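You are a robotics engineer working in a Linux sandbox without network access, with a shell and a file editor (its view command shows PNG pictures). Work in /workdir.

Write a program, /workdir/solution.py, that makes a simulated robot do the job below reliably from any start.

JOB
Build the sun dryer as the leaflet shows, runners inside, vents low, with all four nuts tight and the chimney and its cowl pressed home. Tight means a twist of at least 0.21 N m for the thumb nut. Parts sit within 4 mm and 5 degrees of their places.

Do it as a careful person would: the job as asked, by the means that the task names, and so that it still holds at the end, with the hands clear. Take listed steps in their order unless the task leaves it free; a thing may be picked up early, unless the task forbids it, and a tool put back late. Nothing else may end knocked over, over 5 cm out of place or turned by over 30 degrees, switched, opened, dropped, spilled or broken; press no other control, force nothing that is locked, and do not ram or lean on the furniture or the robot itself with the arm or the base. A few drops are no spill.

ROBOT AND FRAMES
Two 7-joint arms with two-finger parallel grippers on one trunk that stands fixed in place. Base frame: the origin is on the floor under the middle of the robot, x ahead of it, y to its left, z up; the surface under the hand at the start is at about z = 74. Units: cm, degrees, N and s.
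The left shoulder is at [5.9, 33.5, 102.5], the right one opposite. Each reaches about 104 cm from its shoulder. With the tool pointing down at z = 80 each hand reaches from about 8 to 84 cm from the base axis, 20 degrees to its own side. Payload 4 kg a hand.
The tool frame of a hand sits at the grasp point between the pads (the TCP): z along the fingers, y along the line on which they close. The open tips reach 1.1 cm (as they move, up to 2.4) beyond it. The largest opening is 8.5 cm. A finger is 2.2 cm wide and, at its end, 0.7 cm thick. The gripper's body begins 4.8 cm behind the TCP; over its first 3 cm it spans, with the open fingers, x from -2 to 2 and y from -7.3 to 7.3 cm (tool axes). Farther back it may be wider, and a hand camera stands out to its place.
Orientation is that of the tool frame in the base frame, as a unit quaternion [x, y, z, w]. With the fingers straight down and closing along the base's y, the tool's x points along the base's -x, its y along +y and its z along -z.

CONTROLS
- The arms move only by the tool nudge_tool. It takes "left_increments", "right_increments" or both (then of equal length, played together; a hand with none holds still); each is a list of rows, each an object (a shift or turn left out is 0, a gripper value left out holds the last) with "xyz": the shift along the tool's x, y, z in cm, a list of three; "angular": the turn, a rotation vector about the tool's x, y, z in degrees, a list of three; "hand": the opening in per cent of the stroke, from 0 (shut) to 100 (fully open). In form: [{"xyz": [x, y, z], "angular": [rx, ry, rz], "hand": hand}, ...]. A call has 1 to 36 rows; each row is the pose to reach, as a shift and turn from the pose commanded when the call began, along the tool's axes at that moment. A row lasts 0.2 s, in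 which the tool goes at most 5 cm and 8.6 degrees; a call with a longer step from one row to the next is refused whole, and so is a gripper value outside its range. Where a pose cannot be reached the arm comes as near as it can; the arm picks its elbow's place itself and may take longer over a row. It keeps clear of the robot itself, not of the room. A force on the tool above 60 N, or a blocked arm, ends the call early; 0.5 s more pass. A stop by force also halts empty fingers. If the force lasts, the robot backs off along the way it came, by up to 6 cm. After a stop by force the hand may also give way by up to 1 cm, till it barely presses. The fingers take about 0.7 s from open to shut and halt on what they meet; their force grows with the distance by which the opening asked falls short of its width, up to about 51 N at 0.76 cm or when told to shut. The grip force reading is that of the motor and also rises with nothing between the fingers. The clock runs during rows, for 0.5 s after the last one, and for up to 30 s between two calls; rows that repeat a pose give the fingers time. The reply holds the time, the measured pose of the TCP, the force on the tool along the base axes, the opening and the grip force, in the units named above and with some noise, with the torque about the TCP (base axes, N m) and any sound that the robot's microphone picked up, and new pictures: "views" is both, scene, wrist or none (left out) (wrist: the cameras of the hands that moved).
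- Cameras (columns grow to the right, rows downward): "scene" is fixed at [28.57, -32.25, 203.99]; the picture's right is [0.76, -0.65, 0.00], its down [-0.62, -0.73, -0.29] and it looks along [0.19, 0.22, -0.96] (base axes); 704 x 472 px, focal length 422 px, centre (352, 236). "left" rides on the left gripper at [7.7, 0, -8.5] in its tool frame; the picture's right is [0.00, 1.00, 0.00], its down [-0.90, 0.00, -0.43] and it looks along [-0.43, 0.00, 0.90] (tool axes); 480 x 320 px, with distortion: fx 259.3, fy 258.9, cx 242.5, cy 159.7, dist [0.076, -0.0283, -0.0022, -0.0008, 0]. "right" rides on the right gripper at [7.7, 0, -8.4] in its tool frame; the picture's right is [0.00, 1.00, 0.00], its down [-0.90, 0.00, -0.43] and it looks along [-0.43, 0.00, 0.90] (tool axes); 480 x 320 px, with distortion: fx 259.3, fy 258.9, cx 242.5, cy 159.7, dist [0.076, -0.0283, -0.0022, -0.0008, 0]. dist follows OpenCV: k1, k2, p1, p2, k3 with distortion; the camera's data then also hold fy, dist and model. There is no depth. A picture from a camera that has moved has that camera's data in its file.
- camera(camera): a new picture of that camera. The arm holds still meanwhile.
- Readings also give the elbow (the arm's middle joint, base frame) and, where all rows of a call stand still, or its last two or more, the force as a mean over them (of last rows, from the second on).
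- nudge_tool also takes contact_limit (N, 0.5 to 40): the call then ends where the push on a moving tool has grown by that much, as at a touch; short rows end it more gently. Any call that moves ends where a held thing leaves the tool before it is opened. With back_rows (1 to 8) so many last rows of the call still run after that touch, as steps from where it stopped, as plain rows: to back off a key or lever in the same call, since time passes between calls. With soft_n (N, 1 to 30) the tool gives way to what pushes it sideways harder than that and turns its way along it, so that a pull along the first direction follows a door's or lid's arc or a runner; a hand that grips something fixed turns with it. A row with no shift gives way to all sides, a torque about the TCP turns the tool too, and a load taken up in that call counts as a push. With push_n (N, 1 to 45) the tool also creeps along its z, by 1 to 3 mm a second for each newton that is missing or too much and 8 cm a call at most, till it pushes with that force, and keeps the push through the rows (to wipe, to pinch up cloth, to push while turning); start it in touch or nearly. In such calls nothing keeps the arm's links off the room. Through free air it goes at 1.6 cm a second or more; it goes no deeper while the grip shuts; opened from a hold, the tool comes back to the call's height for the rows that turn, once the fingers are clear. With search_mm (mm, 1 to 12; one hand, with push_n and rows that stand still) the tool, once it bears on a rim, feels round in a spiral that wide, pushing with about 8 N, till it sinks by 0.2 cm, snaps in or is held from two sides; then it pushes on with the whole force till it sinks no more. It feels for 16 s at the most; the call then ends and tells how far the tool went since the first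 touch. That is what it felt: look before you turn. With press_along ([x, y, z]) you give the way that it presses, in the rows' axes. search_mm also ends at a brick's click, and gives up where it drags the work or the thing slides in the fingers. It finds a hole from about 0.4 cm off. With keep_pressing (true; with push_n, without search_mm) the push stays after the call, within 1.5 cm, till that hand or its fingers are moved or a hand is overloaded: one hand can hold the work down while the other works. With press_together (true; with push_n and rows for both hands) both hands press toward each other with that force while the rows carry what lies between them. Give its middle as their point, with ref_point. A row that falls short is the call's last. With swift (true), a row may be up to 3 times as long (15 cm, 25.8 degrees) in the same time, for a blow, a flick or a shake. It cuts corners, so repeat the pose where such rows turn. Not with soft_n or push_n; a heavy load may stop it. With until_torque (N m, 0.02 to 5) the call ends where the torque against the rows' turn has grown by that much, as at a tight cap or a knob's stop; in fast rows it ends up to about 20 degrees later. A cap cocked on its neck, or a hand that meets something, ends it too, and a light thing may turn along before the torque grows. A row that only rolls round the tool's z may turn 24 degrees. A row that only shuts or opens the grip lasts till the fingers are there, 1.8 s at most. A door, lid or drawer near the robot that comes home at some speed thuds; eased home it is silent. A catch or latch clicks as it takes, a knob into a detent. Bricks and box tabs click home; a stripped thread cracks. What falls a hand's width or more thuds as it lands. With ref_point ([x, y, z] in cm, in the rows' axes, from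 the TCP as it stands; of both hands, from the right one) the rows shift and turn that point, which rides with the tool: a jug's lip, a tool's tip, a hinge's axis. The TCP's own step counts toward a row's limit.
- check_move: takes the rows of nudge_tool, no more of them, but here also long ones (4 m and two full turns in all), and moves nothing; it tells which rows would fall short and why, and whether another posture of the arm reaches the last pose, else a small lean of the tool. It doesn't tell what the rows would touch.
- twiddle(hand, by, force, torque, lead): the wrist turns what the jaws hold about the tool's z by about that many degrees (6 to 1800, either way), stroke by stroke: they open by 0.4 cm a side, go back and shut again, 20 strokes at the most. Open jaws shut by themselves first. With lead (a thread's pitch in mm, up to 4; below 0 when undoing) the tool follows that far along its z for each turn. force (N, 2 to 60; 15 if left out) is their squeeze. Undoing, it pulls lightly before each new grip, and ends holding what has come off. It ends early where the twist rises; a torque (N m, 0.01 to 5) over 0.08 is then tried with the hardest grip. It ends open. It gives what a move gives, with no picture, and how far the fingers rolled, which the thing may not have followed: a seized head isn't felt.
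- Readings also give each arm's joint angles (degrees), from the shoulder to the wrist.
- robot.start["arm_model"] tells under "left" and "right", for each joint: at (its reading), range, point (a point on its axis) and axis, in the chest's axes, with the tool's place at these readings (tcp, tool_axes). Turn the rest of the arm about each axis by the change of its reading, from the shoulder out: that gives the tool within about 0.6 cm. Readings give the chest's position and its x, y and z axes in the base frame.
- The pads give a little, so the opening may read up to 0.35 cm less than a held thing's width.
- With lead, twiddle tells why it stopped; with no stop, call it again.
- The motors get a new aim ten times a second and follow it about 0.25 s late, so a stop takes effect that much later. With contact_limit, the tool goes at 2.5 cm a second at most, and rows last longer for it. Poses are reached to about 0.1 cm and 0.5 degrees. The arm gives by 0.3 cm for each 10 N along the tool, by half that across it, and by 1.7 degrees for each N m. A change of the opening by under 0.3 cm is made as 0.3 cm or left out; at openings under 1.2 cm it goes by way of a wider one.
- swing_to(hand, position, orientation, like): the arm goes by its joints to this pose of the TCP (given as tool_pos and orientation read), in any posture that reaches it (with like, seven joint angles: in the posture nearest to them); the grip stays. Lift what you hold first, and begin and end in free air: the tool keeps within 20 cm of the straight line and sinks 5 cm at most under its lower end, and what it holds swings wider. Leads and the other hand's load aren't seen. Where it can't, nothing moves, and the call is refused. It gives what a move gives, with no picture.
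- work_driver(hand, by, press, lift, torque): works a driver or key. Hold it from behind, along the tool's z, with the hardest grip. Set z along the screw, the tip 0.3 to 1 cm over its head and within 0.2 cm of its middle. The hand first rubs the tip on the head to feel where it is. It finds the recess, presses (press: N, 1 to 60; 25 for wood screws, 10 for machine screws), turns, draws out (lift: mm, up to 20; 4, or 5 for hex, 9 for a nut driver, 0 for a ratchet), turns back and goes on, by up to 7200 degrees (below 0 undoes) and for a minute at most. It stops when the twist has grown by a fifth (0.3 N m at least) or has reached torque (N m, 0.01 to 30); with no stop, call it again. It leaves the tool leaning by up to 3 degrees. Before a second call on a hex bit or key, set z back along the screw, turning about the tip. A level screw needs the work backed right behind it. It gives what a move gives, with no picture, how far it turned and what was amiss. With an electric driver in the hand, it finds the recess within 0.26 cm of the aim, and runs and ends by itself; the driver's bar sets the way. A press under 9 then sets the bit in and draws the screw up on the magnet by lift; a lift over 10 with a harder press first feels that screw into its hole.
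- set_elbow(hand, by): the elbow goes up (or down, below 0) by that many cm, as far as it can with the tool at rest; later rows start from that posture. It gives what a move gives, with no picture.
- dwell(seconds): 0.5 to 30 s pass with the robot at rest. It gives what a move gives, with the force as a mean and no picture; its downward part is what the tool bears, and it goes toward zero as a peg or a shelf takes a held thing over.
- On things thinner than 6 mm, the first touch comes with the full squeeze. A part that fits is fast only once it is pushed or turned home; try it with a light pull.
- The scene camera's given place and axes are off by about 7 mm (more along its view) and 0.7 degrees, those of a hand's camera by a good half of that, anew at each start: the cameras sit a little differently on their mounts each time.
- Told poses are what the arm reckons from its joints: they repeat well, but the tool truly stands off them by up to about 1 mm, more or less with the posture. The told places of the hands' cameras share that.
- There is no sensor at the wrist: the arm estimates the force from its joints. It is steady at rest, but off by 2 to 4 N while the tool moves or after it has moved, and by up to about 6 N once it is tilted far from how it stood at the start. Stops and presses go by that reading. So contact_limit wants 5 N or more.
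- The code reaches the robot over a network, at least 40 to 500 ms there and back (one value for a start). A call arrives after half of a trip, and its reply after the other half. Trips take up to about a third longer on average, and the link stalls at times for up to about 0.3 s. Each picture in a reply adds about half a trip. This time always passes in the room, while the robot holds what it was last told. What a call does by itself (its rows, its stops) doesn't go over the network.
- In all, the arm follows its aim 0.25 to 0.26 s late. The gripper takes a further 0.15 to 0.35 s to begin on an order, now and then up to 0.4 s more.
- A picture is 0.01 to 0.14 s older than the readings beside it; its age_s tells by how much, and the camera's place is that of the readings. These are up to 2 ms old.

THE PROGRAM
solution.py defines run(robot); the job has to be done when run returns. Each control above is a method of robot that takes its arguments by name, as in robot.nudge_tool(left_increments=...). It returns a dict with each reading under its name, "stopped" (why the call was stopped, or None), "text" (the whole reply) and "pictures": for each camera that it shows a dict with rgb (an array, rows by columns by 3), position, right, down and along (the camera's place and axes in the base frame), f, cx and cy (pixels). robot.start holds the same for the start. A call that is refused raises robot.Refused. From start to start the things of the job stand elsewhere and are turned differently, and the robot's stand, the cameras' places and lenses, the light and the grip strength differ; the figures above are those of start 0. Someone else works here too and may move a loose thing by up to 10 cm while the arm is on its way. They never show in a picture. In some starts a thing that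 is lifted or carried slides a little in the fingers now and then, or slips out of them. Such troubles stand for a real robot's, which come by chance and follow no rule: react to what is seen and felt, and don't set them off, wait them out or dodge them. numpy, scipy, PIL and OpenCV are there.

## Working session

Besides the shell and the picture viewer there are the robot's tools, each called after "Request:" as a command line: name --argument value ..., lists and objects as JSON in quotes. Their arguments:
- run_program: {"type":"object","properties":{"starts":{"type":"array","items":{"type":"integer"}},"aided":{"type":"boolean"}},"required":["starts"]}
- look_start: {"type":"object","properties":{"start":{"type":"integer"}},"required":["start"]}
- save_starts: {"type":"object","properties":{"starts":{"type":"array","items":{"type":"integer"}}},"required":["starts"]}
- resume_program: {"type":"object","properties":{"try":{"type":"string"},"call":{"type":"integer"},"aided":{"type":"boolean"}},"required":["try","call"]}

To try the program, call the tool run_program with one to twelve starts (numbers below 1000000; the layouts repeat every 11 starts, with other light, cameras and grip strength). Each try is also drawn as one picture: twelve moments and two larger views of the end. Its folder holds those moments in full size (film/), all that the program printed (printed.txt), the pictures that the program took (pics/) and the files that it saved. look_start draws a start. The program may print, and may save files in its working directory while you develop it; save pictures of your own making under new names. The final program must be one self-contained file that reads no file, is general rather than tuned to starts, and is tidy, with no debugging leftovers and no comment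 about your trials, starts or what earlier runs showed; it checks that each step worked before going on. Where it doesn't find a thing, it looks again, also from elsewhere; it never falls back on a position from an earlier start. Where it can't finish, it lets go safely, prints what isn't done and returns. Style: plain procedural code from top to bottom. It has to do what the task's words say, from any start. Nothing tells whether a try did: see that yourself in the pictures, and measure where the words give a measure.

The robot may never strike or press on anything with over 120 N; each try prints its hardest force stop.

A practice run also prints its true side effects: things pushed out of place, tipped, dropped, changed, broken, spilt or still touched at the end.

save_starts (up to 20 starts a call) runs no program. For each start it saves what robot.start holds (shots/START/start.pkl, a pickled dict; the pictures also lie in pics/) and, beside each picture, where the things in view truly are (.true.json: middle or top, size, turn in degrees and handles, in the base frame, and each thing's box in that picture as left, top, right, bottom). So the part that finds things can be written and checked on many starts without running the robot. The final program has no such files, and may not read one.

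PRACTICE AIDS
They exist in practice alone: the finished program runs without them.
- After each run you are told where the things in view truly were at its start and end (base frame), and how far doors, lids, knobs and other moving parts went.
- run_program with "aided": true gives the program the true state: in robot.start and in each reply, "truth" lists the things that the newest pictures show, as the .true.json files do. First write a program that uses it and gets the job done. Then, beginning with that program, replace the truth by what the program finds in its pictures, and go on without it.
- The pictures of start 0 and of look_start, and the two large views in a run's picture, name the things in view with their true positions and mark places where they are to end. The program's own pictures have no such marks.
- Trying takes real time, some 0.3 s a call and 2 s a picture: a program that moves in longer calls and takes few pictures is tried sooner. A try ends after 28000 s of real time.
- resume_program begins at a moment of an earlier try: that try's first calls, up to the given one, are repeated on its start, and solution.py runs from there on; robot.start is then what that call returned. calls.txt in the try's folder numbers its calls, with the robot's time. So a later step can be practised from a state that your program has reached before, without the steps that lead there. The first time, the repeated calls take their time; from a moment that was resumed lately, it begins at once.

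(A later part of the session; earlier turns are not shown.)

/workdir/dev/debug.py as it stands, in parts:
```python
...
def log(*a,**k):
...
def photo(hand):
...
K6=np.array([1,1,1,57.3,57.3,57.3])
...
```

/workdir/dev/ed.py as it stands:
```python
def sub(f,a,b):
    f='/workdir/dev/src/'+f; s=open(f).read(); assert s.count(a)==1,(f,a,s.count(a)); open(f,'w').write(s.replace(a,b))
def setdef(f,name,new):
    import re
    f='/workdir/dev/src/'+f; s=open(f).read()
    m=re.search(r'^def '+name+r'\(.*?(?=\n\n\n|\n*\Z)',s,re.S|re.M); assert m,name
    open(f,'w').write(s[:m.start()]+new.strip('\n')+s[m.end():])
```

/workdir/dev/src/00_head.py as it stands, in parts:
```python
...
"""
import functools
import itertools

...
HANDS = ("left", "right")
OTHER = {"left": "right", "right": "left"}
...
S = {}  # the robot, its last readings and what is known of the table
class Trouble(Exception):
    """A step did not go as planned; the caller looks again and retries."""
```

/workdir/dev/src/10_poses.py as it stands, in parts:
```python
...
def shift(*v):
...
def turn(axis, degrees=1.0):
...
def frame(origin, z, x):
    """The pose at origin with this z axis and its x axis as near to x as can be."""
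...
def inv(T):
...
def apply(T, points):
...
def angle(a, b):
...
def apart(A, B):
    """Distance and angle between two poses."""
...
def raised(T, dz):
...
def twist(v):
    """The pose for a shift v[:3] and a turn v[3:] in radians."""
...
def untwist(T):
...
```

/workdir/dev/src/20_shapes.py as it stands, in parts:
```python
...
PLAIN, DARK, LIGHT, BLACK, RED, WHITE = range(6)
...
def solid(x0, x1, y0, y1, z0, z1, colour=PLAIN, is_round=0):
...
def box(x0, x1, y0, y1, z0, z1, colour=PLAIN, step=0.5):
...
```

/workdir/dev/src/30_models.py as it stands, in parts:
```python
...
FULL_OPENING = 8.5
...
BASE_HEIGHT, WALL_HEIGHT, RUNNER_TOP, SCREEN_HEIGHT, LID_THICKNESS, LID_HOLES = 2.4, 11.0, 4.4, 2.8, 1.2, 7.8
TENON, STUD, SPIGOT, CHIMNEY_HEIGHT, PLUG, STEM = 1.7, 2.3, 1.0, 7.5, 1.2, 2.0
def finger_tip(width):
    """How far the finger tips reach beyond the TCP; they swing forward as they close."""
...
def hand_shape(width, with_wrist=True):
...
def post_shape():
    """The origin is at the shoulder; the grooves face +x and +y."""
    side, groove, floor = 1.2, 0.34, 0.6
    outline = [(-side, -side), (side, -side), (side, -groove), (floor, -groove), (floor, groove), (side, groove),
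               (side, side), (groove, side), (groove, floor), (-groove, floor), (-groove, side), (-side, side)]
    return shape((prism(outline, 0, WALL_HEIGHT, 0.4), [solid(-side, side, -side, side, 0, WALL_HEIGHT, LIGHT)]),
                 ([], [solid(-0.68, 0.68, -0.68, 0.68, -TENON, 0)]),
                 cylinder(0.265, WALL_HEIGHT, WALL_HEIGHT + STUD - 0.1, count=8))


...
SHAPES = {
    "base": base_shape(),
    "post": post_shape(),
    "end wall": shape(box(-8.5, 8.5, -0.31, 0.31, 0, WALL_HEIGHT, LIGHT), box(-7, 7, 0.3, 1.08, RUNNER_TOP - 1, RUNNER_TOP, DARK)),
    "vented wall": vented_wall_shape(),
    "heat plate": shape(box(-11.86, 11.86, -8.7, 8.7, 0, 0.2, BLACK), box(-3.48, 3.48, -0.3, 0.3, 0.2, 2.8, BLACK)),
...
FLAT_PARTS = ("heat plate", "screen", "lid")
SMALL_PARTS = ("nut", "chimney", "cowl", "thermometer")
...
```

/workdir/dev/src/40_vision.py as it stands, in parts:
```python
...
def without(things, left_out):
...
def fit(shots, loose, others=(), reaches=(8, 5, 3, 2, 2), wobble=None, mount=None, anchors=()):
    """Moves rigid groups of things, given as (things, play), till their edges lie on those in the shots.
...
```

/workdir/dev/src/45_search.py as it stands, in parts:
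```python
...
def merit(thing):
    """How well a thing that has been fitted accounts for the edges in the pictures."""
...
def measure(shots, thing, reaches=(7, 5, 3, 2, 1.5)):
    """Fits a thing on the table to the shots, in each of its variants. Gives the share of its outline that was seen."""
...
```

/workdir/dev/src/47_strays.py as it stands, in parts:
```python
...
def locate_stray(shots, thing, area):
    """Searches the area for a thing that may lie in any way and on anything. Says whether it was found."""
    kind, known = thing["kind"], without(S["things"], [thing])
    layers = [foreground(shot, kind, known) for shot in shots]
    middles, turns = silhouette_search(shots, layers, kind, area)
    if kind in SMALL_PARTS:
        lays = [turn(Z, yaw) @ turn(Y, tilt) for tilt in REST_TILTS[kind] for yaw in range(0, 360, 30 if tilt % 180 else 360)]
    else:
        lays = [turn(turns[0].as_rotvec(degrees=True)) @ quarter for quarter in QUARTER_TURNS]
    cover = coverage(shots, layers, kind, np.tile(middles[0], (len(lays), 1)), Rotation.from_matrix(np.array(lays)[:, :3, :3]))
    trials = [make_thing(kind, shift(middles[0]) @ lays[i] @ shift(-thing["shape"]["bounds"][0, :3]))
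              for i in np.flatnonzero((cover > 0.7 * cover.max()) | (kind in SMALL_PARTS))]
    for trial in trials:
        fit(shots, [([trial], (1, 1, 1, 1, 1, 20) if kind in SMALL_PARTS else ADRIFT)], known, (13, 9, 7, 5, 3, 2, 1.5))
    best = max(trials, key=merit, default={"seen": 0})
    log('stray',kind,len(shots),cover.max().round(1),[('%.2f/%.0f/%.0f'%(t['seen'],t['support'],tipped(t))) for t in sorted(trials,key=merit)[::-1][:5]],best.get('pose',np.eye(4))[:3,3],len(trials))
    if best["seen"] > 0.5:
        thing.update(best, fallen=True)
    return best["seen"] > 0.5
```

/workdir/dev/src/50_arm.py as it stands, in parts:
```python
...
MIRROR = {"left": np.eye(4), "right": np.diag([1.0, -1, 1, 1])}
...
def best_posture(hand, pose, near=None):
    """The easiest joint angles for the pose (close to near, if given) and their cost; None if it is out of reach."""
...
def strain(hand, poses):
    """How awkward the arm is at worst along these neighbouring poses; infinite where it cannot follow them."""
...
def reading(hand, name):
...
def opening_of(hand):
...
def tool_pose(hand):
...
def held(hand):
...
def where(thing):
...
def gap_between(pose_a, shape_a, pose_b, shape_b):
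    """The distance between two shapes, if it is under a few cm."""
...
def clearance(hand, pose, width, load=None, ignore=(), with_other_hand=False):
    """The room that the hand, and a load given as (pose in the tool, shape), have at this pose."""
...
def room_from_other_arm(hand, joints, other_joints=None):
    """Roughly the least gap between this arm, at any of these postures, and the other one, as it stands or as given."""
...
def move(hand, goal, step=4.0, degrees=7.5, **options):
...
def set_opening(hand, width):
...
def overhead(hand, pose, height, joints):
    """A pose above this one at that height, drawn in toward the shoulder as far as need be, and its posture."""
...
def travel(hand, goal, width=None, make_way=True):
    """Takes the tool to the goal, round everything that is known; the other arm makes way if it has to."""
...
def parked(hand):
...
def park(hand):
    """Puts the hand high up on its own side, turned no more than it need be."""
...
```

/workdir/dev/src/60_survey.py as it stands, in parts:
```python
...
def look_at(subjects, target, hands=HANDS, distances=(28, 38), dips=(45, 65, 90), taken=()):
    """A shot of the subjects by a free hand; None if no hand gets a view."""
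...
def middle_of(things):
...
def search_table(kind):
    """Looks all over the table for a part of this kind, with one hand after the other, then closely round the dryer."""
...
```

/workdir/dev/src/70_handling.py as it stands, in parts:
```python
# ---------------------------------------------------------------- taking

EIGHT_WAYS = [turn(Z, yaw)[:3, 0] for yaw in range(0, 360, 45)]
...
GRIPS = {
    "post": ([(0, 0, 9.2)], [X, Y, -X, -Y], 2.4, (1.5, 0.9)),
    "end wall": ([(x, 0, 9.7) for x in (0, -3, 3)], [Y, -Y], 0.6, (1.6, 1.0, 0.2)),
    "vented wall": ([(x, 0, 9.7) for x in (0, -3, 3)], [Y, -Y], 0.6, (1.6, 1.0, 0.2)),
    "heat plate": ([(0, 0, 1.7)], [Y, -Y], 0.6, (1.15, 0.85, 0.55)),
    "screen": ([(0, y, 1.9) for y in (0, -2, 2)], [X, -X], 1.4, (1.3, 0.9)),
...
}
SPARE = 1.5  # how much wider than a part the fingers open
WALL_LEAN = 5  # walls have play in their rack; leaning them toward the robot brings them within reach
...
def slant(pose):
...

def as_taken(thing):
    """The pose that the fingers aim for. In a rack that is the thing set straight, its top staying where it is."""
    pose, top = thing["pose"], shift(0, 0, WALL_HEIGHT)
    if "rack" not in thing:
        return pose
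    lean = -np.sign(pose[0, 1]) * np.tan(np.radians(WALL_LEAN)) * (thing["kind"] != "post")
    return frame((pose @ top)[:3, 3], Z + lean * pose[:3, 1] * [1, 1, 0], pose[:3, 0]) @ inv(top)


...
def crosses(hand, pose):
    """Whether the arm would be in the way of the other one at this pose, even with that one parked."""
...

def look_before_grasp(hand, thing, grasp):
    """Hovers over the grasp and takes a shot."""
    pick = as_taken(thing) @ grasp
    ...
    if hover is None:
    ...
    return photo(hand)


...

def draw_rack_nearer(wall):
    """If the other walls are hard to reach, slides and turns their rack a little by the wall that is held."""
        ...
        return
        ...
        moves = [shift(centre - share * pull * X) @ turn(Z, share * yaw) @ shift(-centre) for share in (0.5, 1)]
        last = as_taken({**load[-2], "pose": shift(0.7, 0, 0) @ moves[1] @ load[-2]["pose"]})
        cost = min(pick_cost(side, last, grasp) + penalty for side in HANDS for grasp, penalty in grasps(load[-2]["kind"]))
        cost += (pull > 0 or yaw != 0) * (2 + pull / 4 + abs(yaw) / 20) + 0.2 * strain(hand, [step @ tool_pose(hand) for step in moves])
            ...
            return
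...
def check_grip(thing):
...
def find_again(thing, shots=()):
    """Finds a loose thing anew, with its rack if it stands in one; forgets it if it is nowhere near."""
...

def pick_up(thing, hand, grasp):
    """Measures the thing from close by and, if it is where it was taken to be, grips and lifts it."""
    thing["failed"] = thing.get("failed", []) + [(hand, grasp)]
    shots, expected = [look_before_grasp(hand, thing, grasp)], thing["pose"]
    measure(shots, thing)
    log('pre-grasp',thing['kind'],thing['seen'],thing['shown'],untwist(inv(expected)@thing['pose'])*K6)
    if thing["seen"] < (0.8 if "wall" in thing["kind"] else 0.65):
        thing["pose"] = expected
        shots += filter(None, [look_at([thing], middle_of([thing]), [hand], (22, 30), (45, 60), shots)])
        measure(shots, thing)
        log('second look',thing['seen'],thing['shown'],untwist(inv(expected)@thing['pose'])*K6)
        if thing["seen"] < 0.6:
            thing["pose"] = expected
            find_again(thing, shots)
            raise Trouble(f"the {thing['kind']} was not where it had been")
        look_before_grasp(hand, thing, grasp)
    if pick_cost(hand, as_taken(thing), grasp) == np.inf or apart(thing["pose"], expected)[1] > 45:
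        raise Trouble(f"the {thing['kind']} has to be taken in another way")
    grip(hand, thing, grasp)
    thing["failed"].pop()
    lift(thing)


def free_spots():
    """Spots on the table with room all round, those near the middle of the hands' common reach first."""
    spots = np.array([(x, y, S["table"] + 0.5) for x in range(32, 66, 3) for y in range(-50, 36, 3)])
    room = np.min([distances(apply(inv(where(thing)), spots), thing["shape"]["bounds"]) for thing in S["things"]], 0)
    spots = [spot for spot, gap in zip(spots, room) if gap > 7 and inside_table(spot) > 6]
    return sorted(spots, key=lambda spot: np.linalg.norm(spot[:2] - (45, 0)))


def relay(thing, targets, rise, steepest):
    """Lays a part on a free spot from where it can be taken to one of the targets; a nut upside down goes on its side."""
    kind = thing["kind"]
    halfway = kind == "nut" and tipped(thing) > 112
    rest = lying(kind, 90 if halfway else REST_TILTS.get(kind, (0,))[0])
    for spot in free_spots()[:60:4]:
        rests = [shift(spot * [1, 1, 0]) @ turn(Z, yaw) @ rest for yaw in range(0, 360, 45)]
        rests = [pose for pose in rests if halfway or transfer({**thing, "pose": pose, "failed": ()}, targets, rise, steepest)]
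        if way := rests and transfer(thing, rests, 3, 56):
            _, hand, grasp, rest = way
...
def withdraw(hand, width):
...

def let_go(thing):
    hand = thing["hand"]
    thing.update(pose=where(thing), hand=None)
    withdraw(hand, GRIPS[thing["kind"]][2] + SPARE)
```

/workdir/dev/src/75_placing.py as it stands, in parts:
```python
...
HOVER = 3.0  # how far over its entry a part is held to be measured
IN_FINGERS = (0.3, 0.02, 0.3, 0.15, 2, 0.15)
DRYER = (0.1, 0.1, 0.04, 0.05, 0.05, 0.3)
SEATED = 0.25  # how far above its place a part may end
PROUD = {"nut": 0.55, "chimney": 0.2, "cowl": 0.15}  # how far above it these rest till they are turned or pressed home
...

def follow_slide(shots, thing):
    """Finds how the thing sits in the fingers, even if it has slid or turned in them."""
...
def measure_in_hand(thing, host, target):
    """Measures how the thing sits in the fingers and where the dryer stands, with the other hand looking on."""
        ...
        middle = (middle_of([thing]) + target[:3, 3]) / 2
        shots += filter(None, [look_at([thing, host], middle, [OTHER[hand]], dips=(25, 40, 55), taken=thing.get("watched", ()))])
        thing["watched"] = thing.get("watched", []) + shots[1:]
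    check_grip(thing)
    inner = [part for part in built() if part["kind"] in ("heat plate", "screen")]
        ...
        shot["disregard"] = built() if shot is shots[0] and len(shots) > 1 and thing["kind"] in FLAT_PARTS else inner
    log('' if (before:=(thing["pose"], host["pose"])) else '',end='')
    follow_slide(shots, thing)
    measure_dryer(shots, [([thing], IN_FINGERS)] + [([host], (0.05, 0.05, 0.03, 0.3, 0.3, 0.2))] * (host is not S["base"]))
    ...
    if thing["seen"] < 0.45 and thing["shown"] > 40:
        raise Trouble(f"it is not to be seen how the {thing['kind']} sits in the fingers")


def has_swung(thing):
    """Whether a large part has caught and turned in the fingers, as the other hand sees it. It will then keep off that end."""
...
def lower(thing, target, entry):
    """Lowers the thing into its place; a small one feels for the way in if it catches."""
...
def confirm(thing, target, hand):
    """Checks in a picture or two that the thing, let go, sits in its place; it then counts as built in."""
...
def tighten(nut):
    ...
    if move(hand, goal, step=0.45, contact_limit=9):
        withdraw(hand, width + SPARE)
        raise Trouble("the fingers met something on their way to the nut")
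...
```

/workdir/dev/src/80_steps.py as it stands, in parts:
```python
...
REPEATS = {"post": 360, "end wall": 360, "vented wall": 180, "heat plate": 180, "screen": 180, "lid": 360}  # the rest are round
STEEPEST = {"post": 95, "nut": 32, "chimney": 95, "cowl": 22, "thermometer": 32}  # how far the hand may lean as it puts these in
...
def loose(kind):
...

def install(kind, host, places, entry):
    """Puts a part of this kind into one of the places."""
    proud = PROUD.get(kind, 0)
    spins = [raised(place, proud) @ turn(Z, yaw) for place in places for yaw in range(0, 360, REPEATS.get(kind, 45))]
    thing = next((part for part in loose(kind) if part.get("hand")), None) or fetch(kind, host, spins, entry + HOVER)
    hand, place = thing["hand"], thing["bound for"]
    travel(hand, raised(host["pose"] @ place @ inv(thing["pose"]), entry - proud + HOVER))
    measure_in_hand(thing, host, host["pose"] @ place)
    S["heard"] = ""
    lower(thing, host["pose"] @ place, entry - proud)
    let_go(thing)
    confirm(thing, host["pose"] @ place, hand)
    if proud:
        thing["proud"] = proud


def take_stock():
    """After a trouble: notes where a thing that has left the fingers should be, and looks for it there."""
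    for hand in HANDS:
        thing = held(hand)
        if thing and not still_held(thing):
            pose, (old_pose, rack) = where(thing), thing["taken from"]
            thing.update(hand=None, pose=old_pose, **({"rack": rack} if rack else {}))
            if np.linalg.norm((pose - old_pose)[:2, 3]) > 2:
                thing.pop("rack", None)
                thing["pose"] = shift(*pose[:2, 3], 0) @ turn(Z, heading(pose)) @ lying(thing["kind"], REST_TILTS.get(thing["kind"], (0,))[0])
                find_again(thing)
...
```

View /workdir/view/a.png

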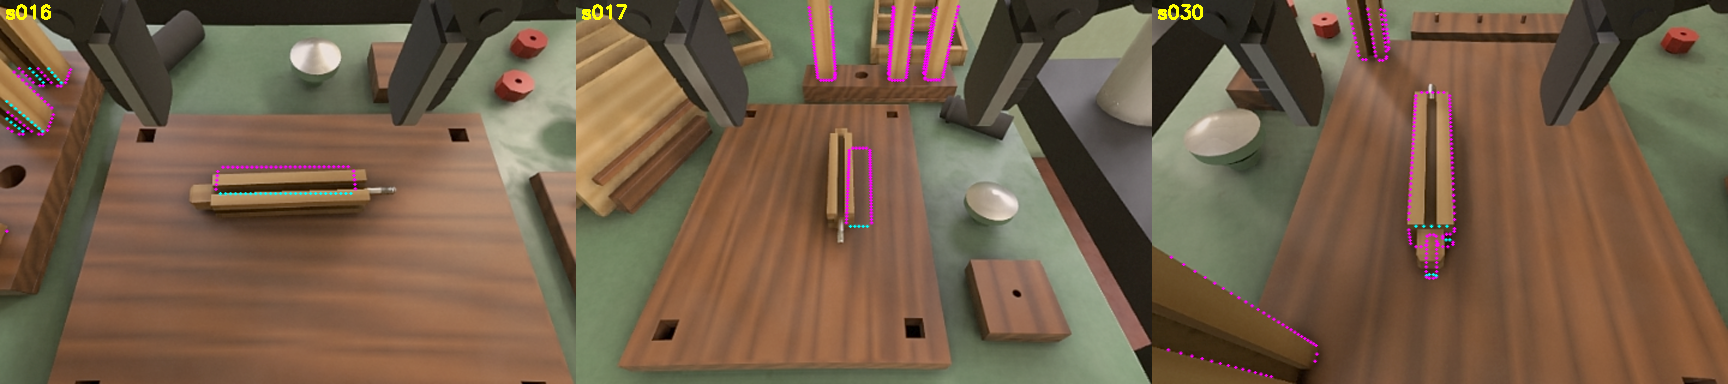

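```bash
cd /workdir
python3 - <<'E'
exec(open('/workdir/dev/ed.py').read())
sub('30_models.py','''                 ([], [solid(-0.68, 0.68, -0.68, 0.68, -TENON, 0)]),''','''                 box(-0.68, 0.68, -0.68, 0.68, -TENON, 0, LIGHT, 0.4),''')
sub('00_head.py','import functools\n','import collections\nimport functools\n')
s=open('dev/src/70_handling.py').read()
import re
def grab(name): return re.search(r'^def '+name+r'\(.*?(?=\n\n\n|\n*\Z)',s,re.S|re.M).group(0)
head=s[:s.index('SPARE = 1.5')].replace('# ---------------------------------------------------------------- taking','# ---------------------------------------------------------------- choosing grasps')
open('dev/src/65_grasps.py','w').write(head+'''# More such grips, for a part that lies awkwardly or is handed over: further along it, at a wall's edges, runner or rail.
MAKESHIFTS = {
    "post": [([(0, 0, 5.5), (0, 0, 1.5)], [X, Y, -X, -Y], 2.4, (1.0, 0.5))],
    "chimney": [([(0, 0, 2.0)], EIGHT_WAYS, 3.2, (1.1, 0.7))],
    "end wall": [([(x, 0.7, RUNNER_TOP - 0.5) for x in (0, -4, 4)], [Z, -Z], 1.0, (0.15,))],
    "vented wall": [([(x, 0, 0.75) for x in (0, -4, 4)], [Z, -Z], 1.5, (0.15,))],
}
SPARE = 1.5  # how much wider than a part the fingers open
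WALL_LEAN = 5  # walls have play in their rack; leaning them toward the robot brings them within reach
STANDOFF = 14  # how far from a thing in the other hand a hand comes to a halt before it closes in

# The tool's pose in the part's frame as the fingers close and once it is lifted, the part's width between them,
# their opening on the way in, the play that this leaves on either side, and a penalty.
Grasp = collections.namedtuple("Grasp", "pose settled width opening play penalty")


def grasps_at(points, lines, width, depths, tilts, penalty):
    for (i, point), line, tilt, (j, depth) in itertools.product(enumerate(points), lines, tilts, enumerate(depths)):
        ahead = Y if line[2] else -Z
        pose = shift(point) @ turn(line, tilt) @ frame(0 * Z, ahead, np.cross(line, ahead)) @ shift(0, 0, depth - finger_tip(width))
        yield Grasp(pose, pose, width, width + SPARE, SPARE / 2, penalty + 0.5 * (i > 0) + 0.4 * j)


def edge_grasps(kind):
    """Grasps all round a wall. Some are aslant, to get a finger under one that lies flat; it swings into line as it is lifted."""
    half = SHAPES[kind]["bounds"][0, 3]
    rim = [((x, 0, z), inward) for x in (0, 2 - half, half - 2) for z, inward in ((0, Z), (WALL_HEIGHT, -Z))]
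    rim += [((x * half, 0, z), -x * X) for x in (-1, 1) for z in (1.7, 6.2, 9.3)]
    for (point, inward), line, (depth, penalty) in itertools.product(rim, (Y, -Y), ((2.2, 1), (1.4, 1.5), (0.8, 3))):
        for tilt, lean in ((0, 0), (-35, 0), (35, 0), (0, -20), (0, 20), (0, -40), (0, 40)):
            axes, slope = turn(Y, tilt) @ frame(0 * Z, inward, np.cross(line, inward)), np.tan(np.radians(lean))
            section, play = 0.62 * np.hypot(1, slope) + depth * abs(slope), 0.35 if lean else SPARE / 2
            pose = shift(point) @ axes @ turn(X, lean) @ shift(0, depth * slope / 2, depth - finger_tip(section))
            settled = shift(point) @ axes @ shift(0, 0, depth - finger_tip(0.6))
            yield Grasp(pose, settled, 0.6, section + 2 * play, play, penalty + abs(lean) / 15)


@functools.cache
def grasps(kind, makeshift=False):
    """The grasps at which the open fingers do not touch the part: the usual ones, or all."""
    reach = 180 if kind == "nut" else 100 if kind in ("post", "chimney") else 50
    choices = list(grasps_at(*GRIPS[kind], range(-180, 180, 15) if kind == "nut" else range(-reach, reach + 1, 10), 0))
    if makeshift and kind not in FLAT_PARTS:
        choices += edge_grasps(kind) if "wall" in kind else grasps_at(*GRIPS[kind], range(reach + 10, 360 - reach, 20), 0.5)
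        for grip_ in MAKESHIFTS.get(kind, ()):
            choices += grasps_at(*grip_, range(-180, 180, 20), 1)
    return [grasp for grasp in choices
            if gap_between(grasp.pose, hand_shape(grasp.opening - 2 * grasp.play + 0.7), np.eye(4), SHAPES[kind]) > 0.2]


'''+grab('slant')+'\n\n\n'+grab('as_taken').replace('thing["pose"], shift','where(thing), shift')+'''


def way_out(thing, pose):
    """The direction from which the tool comes to this pose at the thing."""
    if "rack" in thing:
        return as_taken(thing)[:3, 2]
    return -pose[:3, 2] if thing.get("hand") or abs(pose[2, 1]) > 0.15 or slant(pose) > 56 else Z


def pick_cost(hand, thing, grasp):
    pick = as_taken(thing) @ grasp.pose
    if slant(pick) > 85 or (not thing.get("stray") and (slant(pick) > 56 or abs(pick[2, 1]) > 0.15)):
        return np.inf
    if strain(hand, [shift(-1, 0, 3) @ pick]) == np.inf:
        return np.inf
    tried = sum(side == hand and apart(other.pose, grasp.pose)[1] < 25 for side, other in thing.get("failed", ()))
    return grasp.penalty + 2 * tried + (slant(pick) / 30) ** 2 + strain(hand, [pick, shift(-4, 0, 4) @ pick])


def placings(hand, hold, task, slack=0):
    """The task's targets onto which the hand can lower a thing that it holds so, each as (cost, target, roll of the wrist)."""
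    for target in task["targets"]:
        place = target @ hold
        if -place[2, 2] > np.cos(np.radians(task["steepest"] + slack)) and abs(place[2, 1]) < 0.15:
            cost = (slant(place) / (0.4 * max(task["steepest"], 50))) ** 2 + strain(hand, [place, raised(place, task["rise"])])
            if cost < np.inf:
                yield cost, target, best_posture(hand, place)[0][6]


'''+grab('crosses')+'''


def room_beside(hand, thing, grasp):
    """The room that the open fingers have as they come round the thing, for a few sideways offsets."""
    pose = as_taken(thing) @ grasp.pose
    for offset in (0, 0.25, -0.25, 0.5, -0.5):
        room = min(clearance(hand, shift(back * way_out(thing, pose)) @ pose @ shift(0, offset, 0), grasp.opening, ignore=[thing])
                   for back in (0, 2))
        yield min(room, grasp.play - abs(offset)), offset
        if room > grasp.play - abs(offset):
            break


def room_to_take(hand, thing, grasp):
    pose = as_taken(thing) @ grasp.pose
    room = 0 if crosses(hand, pose) else max(room_beside(hand, thing, grasp))[0]
    return min([room] + [clearance(hand, raised(pose, up), grasp.opening, ignore=[thing]) - 0.3 for up in (5, 8, 11, 14) if room > 0.12])


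def room_to_place(hand, thing, pose, opening):
    return 0 if crosses(hand, pose) else clearance(hand, pose, opening, ignore=[thing])


def roomiest(options, room_for, least=0.12):
    """The best of the options, which begin with their cost, that has room; little room adds to the cost. None if there is none."""
    best = None
    for cost, *option in sorted(options, key=lambda option: option[0]):
        if cost >= (best[0] if best else np.inf):
            break
        room = room_for(*option)
        if room > least and (not best or cost + 4 * max(0, 0.6 - room) < best[0]):
            best = cost + 4 * max(0, 0.6 - room), *option
    return best


def transfer(thing, task):
    """The best way for one hand to take the thing and to place it, as (cost, hand, grasp, target)."""
    options = []
    for hand, grasp in itertools.product(HANDS, grasps(thing["kind"], "stray" in thing)):
        if (cost := pick_cost(hand, thing, grasp)) < np.inf:
            roll = best_posture(hand, as_taken(thing) @ grasp.pose)[0][6]
            cost += abs(roll - reading(hand, "joint angles")[6]) / 300
            options += [(cost + more + abs(last - roll) / 300, hand, grasp, target) for more, target, last in placings(hand, grasp.settled, task)]

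    def room(hand, grasp, target):
        gap = room_to_place(hand, thing, target @ grasp.settled, grasp.width + SPARE)
        return gap > 0.12 and min(gap, room_to_take(hand, thing, grasp))
    return roomiest(options, room)


def placing(hand, thing, hold, width, task, slack=0):
    """The best target for a thing that the hand holds so, as (cost, target)."""
    options = [(cost + abs(roll - reading(hand, "joint angles")[6]) / 300, target) for cost, target, roll in placings(hand, hold, task, slack)]
    return roomiest(options, lambda target: room_to_place(hand, thing, target @ hold, width + SPARE), 0.12 - slack / 100)


def meeting(thing, giver, hold, width, grasp):
    """The best pose in the air at which the other hand can take a thing that is held so, as (cost, pose)."""
    across = frame((hold + grasp.pose)[:3, 3] / 2, (hold - grasp.pose)[:3, 2], hold[:3, 0] + 0.3 * hold[:3, 1])
    taker, options = OTHER[giver], []
    for y, height, yaw, spin_ in itertools.product((0, 12), (18, 24, 30, 36), (0, -25, 25), range(0, 360, 30)):
        pose = shift(42, y, S["table"] + height) @ turn(Z, yaw) @ turn(X, 90 * MIRROR[giver][1, 1]) @ turn(Z, spin_) @ inv(across)
        cost = strain(giver, [pose @ hold, pose @ hold @ shift(0, 0, -STANDOFF)])
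        cost += cost < np.inf and strain(taker, [pose @ grasp.pose, pose @ grasp.pose @ shift(0, 0, -STANDOFF)])
        options.append((cost + height / 6 if cost < 4 else np.inf, pose))

    def room(pose):
        gaps = [room_from_other_arm(giver, best_posture(giver, pose @ hold)[0], best_posture(taker, pose @ grasp.pose @ shift(0, 0, -STANDOFF))[0])]
        gaps += [clearance(hand, pose @ end @ shift(0, 0, -back), FULL_OPENING, load, [thing]) - 2 for back in (0, STANDOFF) if gaps[0] > 0.5
                 for hand, end, load in ((giver, hold, (inv(hold), thing["shape"])), (taker, grasp.pose, None))]
        return min(gaps)
    return roomiest(options, room, 0.5)


def takeovers(thing, task):
    """The grasps with which a hand may take the thing over, as (cost, hand, grasp); dear if it cannot be placed with them."""
    options = []
    for hand, grasp in itertools.product(HANDS, grasps(thing["kind"], True)):
        if grasp.play == SPARE / 2 and (grasp.width == GRIPS[thing["kind"]][2]):
            options.append((grasp.penalty + (placing(hand, thing, grasp.pose, grasp.width, task) or [DETOUR])[0], hand, grasp))
    return options


def exchange(thing, giver, hold, width, takes):
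    """The best way to hand over a thing that is held so, as (cost, hand, grasp)."""
    def room(taker, grasp):
        gap = 99
        for given, taken in ((0, 0), (0, 2), (0, 5), (2, 0), (5, 0)):
            gap = min(gap, *(gap_between(hold @ shift(0, 0, -given), hand_shape(opening), grasp.pose @ shift(0, 0, -taken), hand_shape(grasp.opening))
                             for opening in (width, width + SPARE)))
            if gap < 0.2:
                return 0
        if any(grasp is other for cost, hand, other in takes if hand == taker and cost >= DETOUR):
            if not exchange(thing, taker, grasp.pose, grasp.width, [take for take in takes if take[0] < DETOUR]):
                return 0
        return gap / 2 * bool(meeting(thing, giver, hold, width, grasp))
    return roomiest([take for take in takes if take[1] != giver and angle(take[2].pose[:3, 2], hold[:3, 2]) > 65], room, 0.1)


def pick_to_hand_over(thing, task):
    """The best way to take the thing so that the other hand can take it over, as (cost, hand, grasp)."""
    takes = takeovers(thing, task)
    picks = [(pick_cost(hand, thing, grasp), hand, grasp) for hand in HANDS for grasp in grasps(thing["kind"], True)]
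    for choices in ([take for take in takes if take[0] < DETOUR], takes):
        def room(hand, grasp):
            gap = room_to_take(hand, thing, grasp)
            return gap > 0.12 and gap * bool(exchange(thing, hand, grasp.settled, grasp.width, choices))
        if best := roomiest(picks, room):
            return best
    return None


''')
sub('65_grasps.py','''STANDOFF = 14''','''DETOUR = 30  # the cost of a grasp from which a part has to be handed on
STANDOFF = 14''')
open('dev/src/70_handling.py','w').write('''# ---------------------------------------------------------------- taking and handing over

def look_before_grasp(hand, thing, grasp):
    """Hovers at the grasp and takes a shot."""
    pick = as_taken(thing) @ grasp.pose
    height = 12 if thing["kind"] in FLAT_PARTS else 7
    if way_out(thing, pick)[2] > 0.9:
        hover, _ = overhead(hand, pick, pick[2, 3] + height, None)
    else:
        hover = pick @ shift(0, 0, -height)
    if hover is None:
        raise Trouble(f"the {thing['kind']} is out of reach")
    roomy = (width for width in (FULL_OPENING, 6.5) if all(clearance(hand, raised(hover, up), width) > 1.5 for up in (0, 4, 8)))
    travel(hand, hover, next(roomy, grasp.opening))
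    return photo(hand)


def grip(hand, thing, grasp):
    """Closes the fingers on the thing, which has just been measured."""
    aim = as_taken(thing) @ grasp.pose
    goal, back = shift((where(thing) - as_taken(thing))[:3, 3] * [1, 1, 0]) @ aim, way_out(thing, aim)
    down = aim @ shift(0, max(room_beside(hand, thing, grasp))[1], 0)
    move(hand, shift(3.4 * back) @ down, step=1.5, width=grasp.opening)
    if move(hand, down, step=0.45, contact_limit=9) and apart(tool_pose(hand), down)[0] > 0.4:
        move(hand, shift(4 * back) @ tool_pose(hand))
        raise Trouble(f"the fingers met something on their way to the {thing['kind']}")
    if apart(tool_pose(hand), goal)[0] > 0.12:
        move(hand, goal, step=0.3)
    off = inv(tool_pose(hand)) @ goal
    gripped = set_opening(hand, 0)
    if not grasp.width - 0.4 < gripped < grasp.opening - 2 * grasp.play + 0.3:
        set_opening(hand, grasp.opening)
        move(hand, shift(4 * back) @ tool_pose(hand))
        raise Trouble(f"the fingers closed to {gripped} cm on the {thing['kind']}")
    thing.update(hand=hand, pose=twist(untwist(off) * [1, 0, 1, 0, 1, 0]) @ inv(grasp.settled), width=grasp.width, watched=[])


'''+grab('draw_rack_nearer').replace('''as_taken({**load[-2], "pose": shift(0.7, 0, 0) @ moves[1] @ load[-2]["pose"]})''','''{**load[-2], "pose": shift(0.7, 0, 0) @ moves[1] @ load[-2]["pose"]}''').replace('''+ penalty for side in HANDS for grasp, penalty in grasps(load[-2]["kind"]))''','''for side in HANDS for grasp in grasps(last["kind"]))''')+'''


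def lowest_point(thing):
    return apply(where(thing), thing["shape"]["points"])[:, 2].min()


def lift(thing, floor):
    """Lifts a thing that has been gripped clear of the height at which it lay."""
    racked = "rack" in thing
    if racked and thing["kind"] != "post":
        draw_rack_nearer(thing)
    thing["taken from"] = where(thing), thing.pop("rack", None)
    rise = 3.6 * where(thing)[:3, 2] if racked else (3.6 + max(0, floor - lowest_point(thing))) * Z
    move(thing["hand"], shift(rise) @ tool_pose(thing["hand"]), step=0.9)
    check_grip(thing)


def still_held(thing):
    return opening_of(thing["hand"]) > thing["width"] - 0.35


'''+grab('check_grip')+'''


def pick_up(thing, hand, grasp):
    """Measures the thing from close by and, if it is where it was taken to be, grips and lifts it."""
    thing["failed"] = thing.get("failed", []) + [(hand, grasp)]
    shots, expected = [look_before_grasp(hand, thing, grasp)], thing["pose"]
    measure(shots, thing)
    log('pre-grasp',thing['kind'],'%.2f'%thing['seen'],thing['shown'],untwist(inv(expected)@thing['pose'])*K6)
    if thing["seen"] < (0.8 if "wall" in thing["kind"] else 0.65):
        thing["pose"] = expected
        shots += filter(None, [look_at([thing], middle_of([thing]), [hand], (22, 30), (45, 60), shots)])
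        measure(shots, thing)
        log('second look %.2f'%thing['seen'],thing['shown'],untwist(inv(expected)@thing['pose'])*K6)
        if thing["seen"] < 0.6:
            thing["pose"] = expected
            find_again(thing, middle_of([thing]), shots)
            raise Trouble(f"the {thing['kind']} was not where it had been")
        look_before_grasp(hand, thing, grasp)
    if pick_cost(hand, thing, grasp) == np.inf or apart(thing["pose"], expected)[1] > 45:
        raise Trouble(f"the {thing['kind']} has to be taken in another way")
    floor = lowest_point(thing)
    grip(hand, thing, grasp)
    thing["failed"].pop()
    lift(thing, floor)


def follow_slide(shots, thing):
    """Finds how the thing sits in the fingers, even if it has slid or turned in them; a stray wall may also be the other way round."""
    pads = shift(0, 0, finger_tip(thing["width"]) - 1)
    others = without(S["things"], [thing])
    middle = shift(0, 0, WALL_HEIGHT / 2)
    flips = [0 * X, X, Y, Z] if "stray" in thing and "wall" in thing["kind"] else [0 * X]
    trials = []
    for pitch, x, z in itertools.product(sorted(range(-42, 43, 7), key=abs), (0, -0.8, 0.8), (0, 0.8, -0.8)):
        for flip in flips:
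            pose = shift(x, 0, z) @ pads @ turn(Y, pitch) @ inv(pads) @ thing["pose"] @ middle @ turn(flip, 180) @ inv(middle)
            trials.append({**thing, "pose": pose})
            fit(shots, [([trials[-1]], IN_FINGERS)], others, (10, 7, 4, 3, 2, 1.5))
        if trials[0]["seen"] > 0.75 or (abs(pitch) > 7 and max(trial["seen"] for trial in trials) > 0.7):
            break
    thing.update(max(trials, key=lambda trial: merit(trial) + 6 * (trial is trials[0])))


def hand_over(thing, task):
    """Passes the thing to the other hand in the air, for a grasp that is of more use."""
    giver, taker, hold = thing["hand"], OTHER[thing["hand"]], inv(thing["pose"])
    way = exchange(thing, giver, hold, thing["width"], takeovers(thing, task))
    if not way:
        raise Trouble(f"the {thing['kind']} cannot be handed over")
    grasp = way[2]
    log('HANDOVER',thing['kind'],giver,'%.1f'%way[0],angle(hold[:3,2],grasp.pose[:3,2]))
    if not parked(taker):
        park(taker)
    travel(giver, meeting(thing, giver, hold, thing["width"], grasp)[1] @ hold)
    check_grip(thing)
    if thing["kind"] not in SMALL_PARTS:
        follow_slide([photo(giver), *filter(None, [look_at([thing], middle_of([thing]), [taker], dips=(0, 25, 50))])], thing)
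        log('shown %.2f'%thing['seen'],untwist(thing['pose']@hold)*K6)
        if apart(inv(thing["pose"]), hold)[0] > 1.5 or apart(inv(thing["pose"]), hold)[1] > 12:
            return
    travel(taker, where(thing) @ grasp.pose @ shift(0, 0, -STANDOFF), FULL_OPENING, make_way=False)
    shots, before = [photo(taker)], thing["pose"]
    fit(shots, [([thing], (0.3, 0.3, 0.3, 0.5, 1.5, 0.5))], S["things"], (9, 7, 5, 3, 2, 1.5))
    log('offered %.2f'%thing['seen'],thing['shown'],untwist(thing['pose']@inv(before))*K6)
    check_grip(thing)
    width = thing["width"]
    try:
        grip(taker, thing, grasp)
    except Trouble:
        move(taker, tool_pose(taker) @ shift(0, 0, -STANDOFF))
        raise
    set_opening(giver, width + SPARE)
    move(giver, tool_pose(giver) @ shift(0, 0, -4), step=1.0)
    move(giver, tool_pose(giver) @ shift(0, 0, 4 - STANDOFF))
    check_grip(thing)
    park(giver)


'''+grab('withdraw')+'''


def let_go(thing):
    hand = thing["hand"]
    thing.update(pose=where(thing), hand=None)
    withdraw(hand, thing["width"] + SPARE)


''')
s=open('dev/src/75_placing.py').read()
s=s.replace(grab('follow_slide')+'\n\n\n','').replace('IN_FINGERS = (0.3, 0.02, 0.3, 0.15, 2, 0.15)\n','')
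open('dev/src/75_placing.py','w').write(s)
sub('70_handling.py','def look_before_grasp','IN_FINGERS = (0.3, 0.02, 0.3, 0.15, 2, 0.15)  # how far a thing may be from where it was gripped\n\n\ndef look_before_grasp')
sub('75_placing.py','''taken=thing.get("watched", ()))])
        thing["watched"] = thing.get("watched", []) + shots[1:]''','''taken=thing["watched"])])
        thing["watched"] += shots[1:]''')
sub('75_placing.py','''    log('' if (before:=(thing["pose"], host["pose"])) else '',end='')
''','''    expected = thing["pose"]
    log('' if (before:=(thing["pose"], host["pose"])) else '',end='')
''')
sub('75_placing.py','''sits in the fingers")
''','''sits in the fingers")
    if apart(thing["pose"], expected)[1] > 12:
        raise Trouble(f"the {thing['kind']} has turned in the fingers")
''')
setdef('80_steps.py','fetch','''
def fetch(kind, task):
    """Gets a part of this kind into a hand, if possible in such a way that it can go straight to its place."""
    if not loose(kind) and not search_table(kind):
        raise Trouble(f"no {kind} is to be found")
    parts = [part for part in loose(kind) if "stray" in part] or loose(kind)[:1 if "wall" in kind else None]
    for plan in (transfer, pick_to_hand_over):
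        if ways := [(way, part) for part in parts if (way := plan(part, task))]:
            way, thing = min(ways, key=lambda choice: choice[0][0])
            log('PLAN',kind,plan.__name__,way[1],'%.1f slant %.0f'%(way[0],slant(as_taken(thing)@way[2].pose)),way[2][2:])
            pick_up(thing, *way[1:3])
            return thing
    find_again(parts[0], middle_of(parts[:1]))
    raise Trouble(f"there is no way to take the {kind} to its place")
''')
setdef('80_steps.py','install','''
def install(kind, host, places, entry):
    """Puts a part of this kind into one of the places."""
    proud = PROUD.get(kind, 0)
    task = {"targets": [host["pose"] @ raised(place, proud) @ turn(Z, yaw) for place in places for yaw in range(0, 360, REPEATS.get(kind, 45))],
            "rise": entry + HOVER, "steepest": STEEPEST.get(kind, 55)}
    thing = next((part for part in loose(kind) if part.get("hand")), None) or fetch(kind, task)
    for _ in range(4):
        if way := placing(thing["hand"], thing, inv(thing["pose"]), thing["width"], task, slack=10):
            break
        hand_over(thing, task)
    else:
        raise Trouble(f"the {kind} cannot be brought into a grasp that serves")
    hand, place = thing["hand"], inv(host["pose"]) @ way[1]
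    travel(hand, raised(way[1] @ inv(thing["pose"]), entry - proud + HOVER))
    measure_in_hand(thing, host, way[1])
    S["heard"] = ""
    lower(thing, host["pose"] @ place, entry - proud)
    let_go(thing)
    confirm(thing, host["pose"] @ place, hand)
    if proud:
        thing["proud"] = proud
''')
setdef('80_steps.py','take_stock','''
def take_stock():
    """Looks for a thing that has left the fingers, round about where that happened."""
    for hand in HANDS:
        thing = held(hand)
        if thing and not still_held(thing):
            middle, (old_pose, rack) = middle_of([thing]), thing["taken from"]
            thing.update(hand=None, pose=old_pose, **({"rack": rack} if rack else {}))
            find_again(thing, middle)
''')
sub('47_strays.py','''thing.update(best, fallen=True)
    return best["seen"] > 0.5''','''thing.update(best, stray=True)
        thing.pop("rack", None)
    return best["seen"] > 0.5''')
E
grep -n 'floors\|supported\|search_near\|free_spots\|set_down\|gripped' dev/src/*.py dev/debug.py
```

```text
dev/src/45_search.py:143:def floors(area):
dev/src/45_search.py:154:def supported(thing):
dev/src/45_search.py:169:        heights = floors(area) if area != WORK_AREA else [0, TOPS["nut stand"]][:1 + (kind == "nut")]
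dev/src/45_search.py:185:            if len(trial) > 1 or supported(trial[0]):
dev/src/60_survey.py:146:def search_near(group, shots=()):
dev/src/60_survey.py:168:    if search_near(group, shots):
dev/src/70_handling.py:3:IN_FINGERS = (0.3, 0.02, 0.3, 0.15, 2, 0.15)  # how far a thing may be from where it was gripped
dev/src/70_handling.py:33:    gripped = set_opening(hand, 0)
dev/src/70_handling.py:34:    if not grasp.width - 0.4 < gripped < grasp.opening - 2 * grasp.play + 0.3:
dev/src/70_handling.py:37:        raise Trouble(f"the fingers closed to {gripped} cm on the {thing['kind']}")
dev/src/70_handling.py:71:    """Lifts a thing that has been gripped clear of the height at which it lay."""
dev/src/75_placing.py:19:        search_near(built(), shots)
dev/debug.py:30:        mount=S['mount'],err=S['mount error'],table=S['table'],things=[{k:v for k,v in t.items() if k in('kind','pose','hand','placed','gripped')} for t in S['things']]),open(s['name']+'.pkl','wb'))
```

```bash
cd /workdir && wc -l dev/src/* && cat dev/build.sh && cat dev/src/00_head* dev/src/10_poses*
```

```text
    26 dev/src/00_head.py
    65 dev/src/10_poses.py
   117 dev/src/20_shapes.py
   126 dev/src/30_models.py
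   190 dev/src/40_vision.py
   193 dev/src/45_search.py
    94 dev/src/47_strays.py
   332 dev/src/50_arm.py
   172 dev/src/60_survey.py
   223 dev/src/65_grasps.py
   176 dev/src/70_handling.py
   175 dev/src/75_placing.py
   140 dev/src/80_steps.py
  2029 total
#!/bin/bash
# build.sh [main.py] : sources (+ debug + a dev main); without a main the log lines are stripped
cd /workdir
if [ -n "$1" ]; then cat dev/src/*.py dev/debug.py "$@" > solution.py; else cat dev/src/*.py | grep -vE '^\s*log\(' > solution.py; fi
python3 -c "compile(open('/workdir/solution.py').read(),'s','exec')"
"""Builds the sun dryer with two arms.

Every part is found in the hand cameras' pictures and measured by fitting the edges of its model; it is measured
once more in the hand before it is put in, and checked in its place afterwards.
Poses are 4 x 4 matrices; units are cm, degrees and N.
"""
import collections
import functools
import itertools

import cv2
import numpy as np
from scipy import ndimage
from scipy.spatial.transform import Rotation
from scipy.stats import qmc

HANDS = ("left", "right")
OTHER = {"left": "right", "right": "left"}
X, Y, Z = np.eye(3)
S = {}  # the robot, its last readings and what is known of the table


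class Trouble(Exception):
    """A step did not go as planned; the caller looks again and retries."""


# ---------------------------------------------------------------- poses

def shift(*v):
    T = np.eye(4)
    T[:3, 3] = v[0] if len(v) == 1 else v
    return T


def turn(axis, degrees=1.0):
    T = np.eye(4)
    T[:3, :3] = Rotation.from_rotvec(np.asarray(axis, float) * degrees, degrees=True).as_matrix()
    return T


def frame(origin, z, x):
    """The pose at origin with this z axis and its x axis as near to x as can be."""
    z = unit(z)
    x = unit(x - np.dot(x, z) * z)
    T = shift(origin)
    T[:3, :3] = np.stack([x, np.cross(z, x), z], 1)
    return T


def inv(T):
    return np.linalg.inv(T)


def unit(v):
    return v / np.maximum(np.linalg.norm(v, axis=-1, keepdims=True), 1e-9)


def apply(T, points):
    return np.asarray(points, float) @ T[:3, :3].T + T[:3, 3]


def rotvec(T):
    return Rotation.from_matrix(T[:3, :3]).as_rotvec(degrees=True)


def heading(T):
    return np.degrees(np.arctan2(T[1, 0], T[0, 0]))


def angle(a, b):
    return np.degrees(np.arccos(np.clip(np.dot(unit(a), unit(b)), -1, 1)))


def apart(A, B):
    """Distance and angle between two poses."""
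    return np.linalg.norm(A[:3, 3] - B[:3, 3]), np.linalg.norm(rotvec(inv(A) @ B))


def raised(T, dz):
    return shift(0, 0, dz) @ T


def twist(v):
    """The pose for a shift v[:3] and a turn v[3:] in radians."""
    return shift(v[:3]) @ turn(np.degrees(v[3:]))


def untwist(T):
    return np.r_[T[:3, 3], np.radians(rotvec(T))]
```

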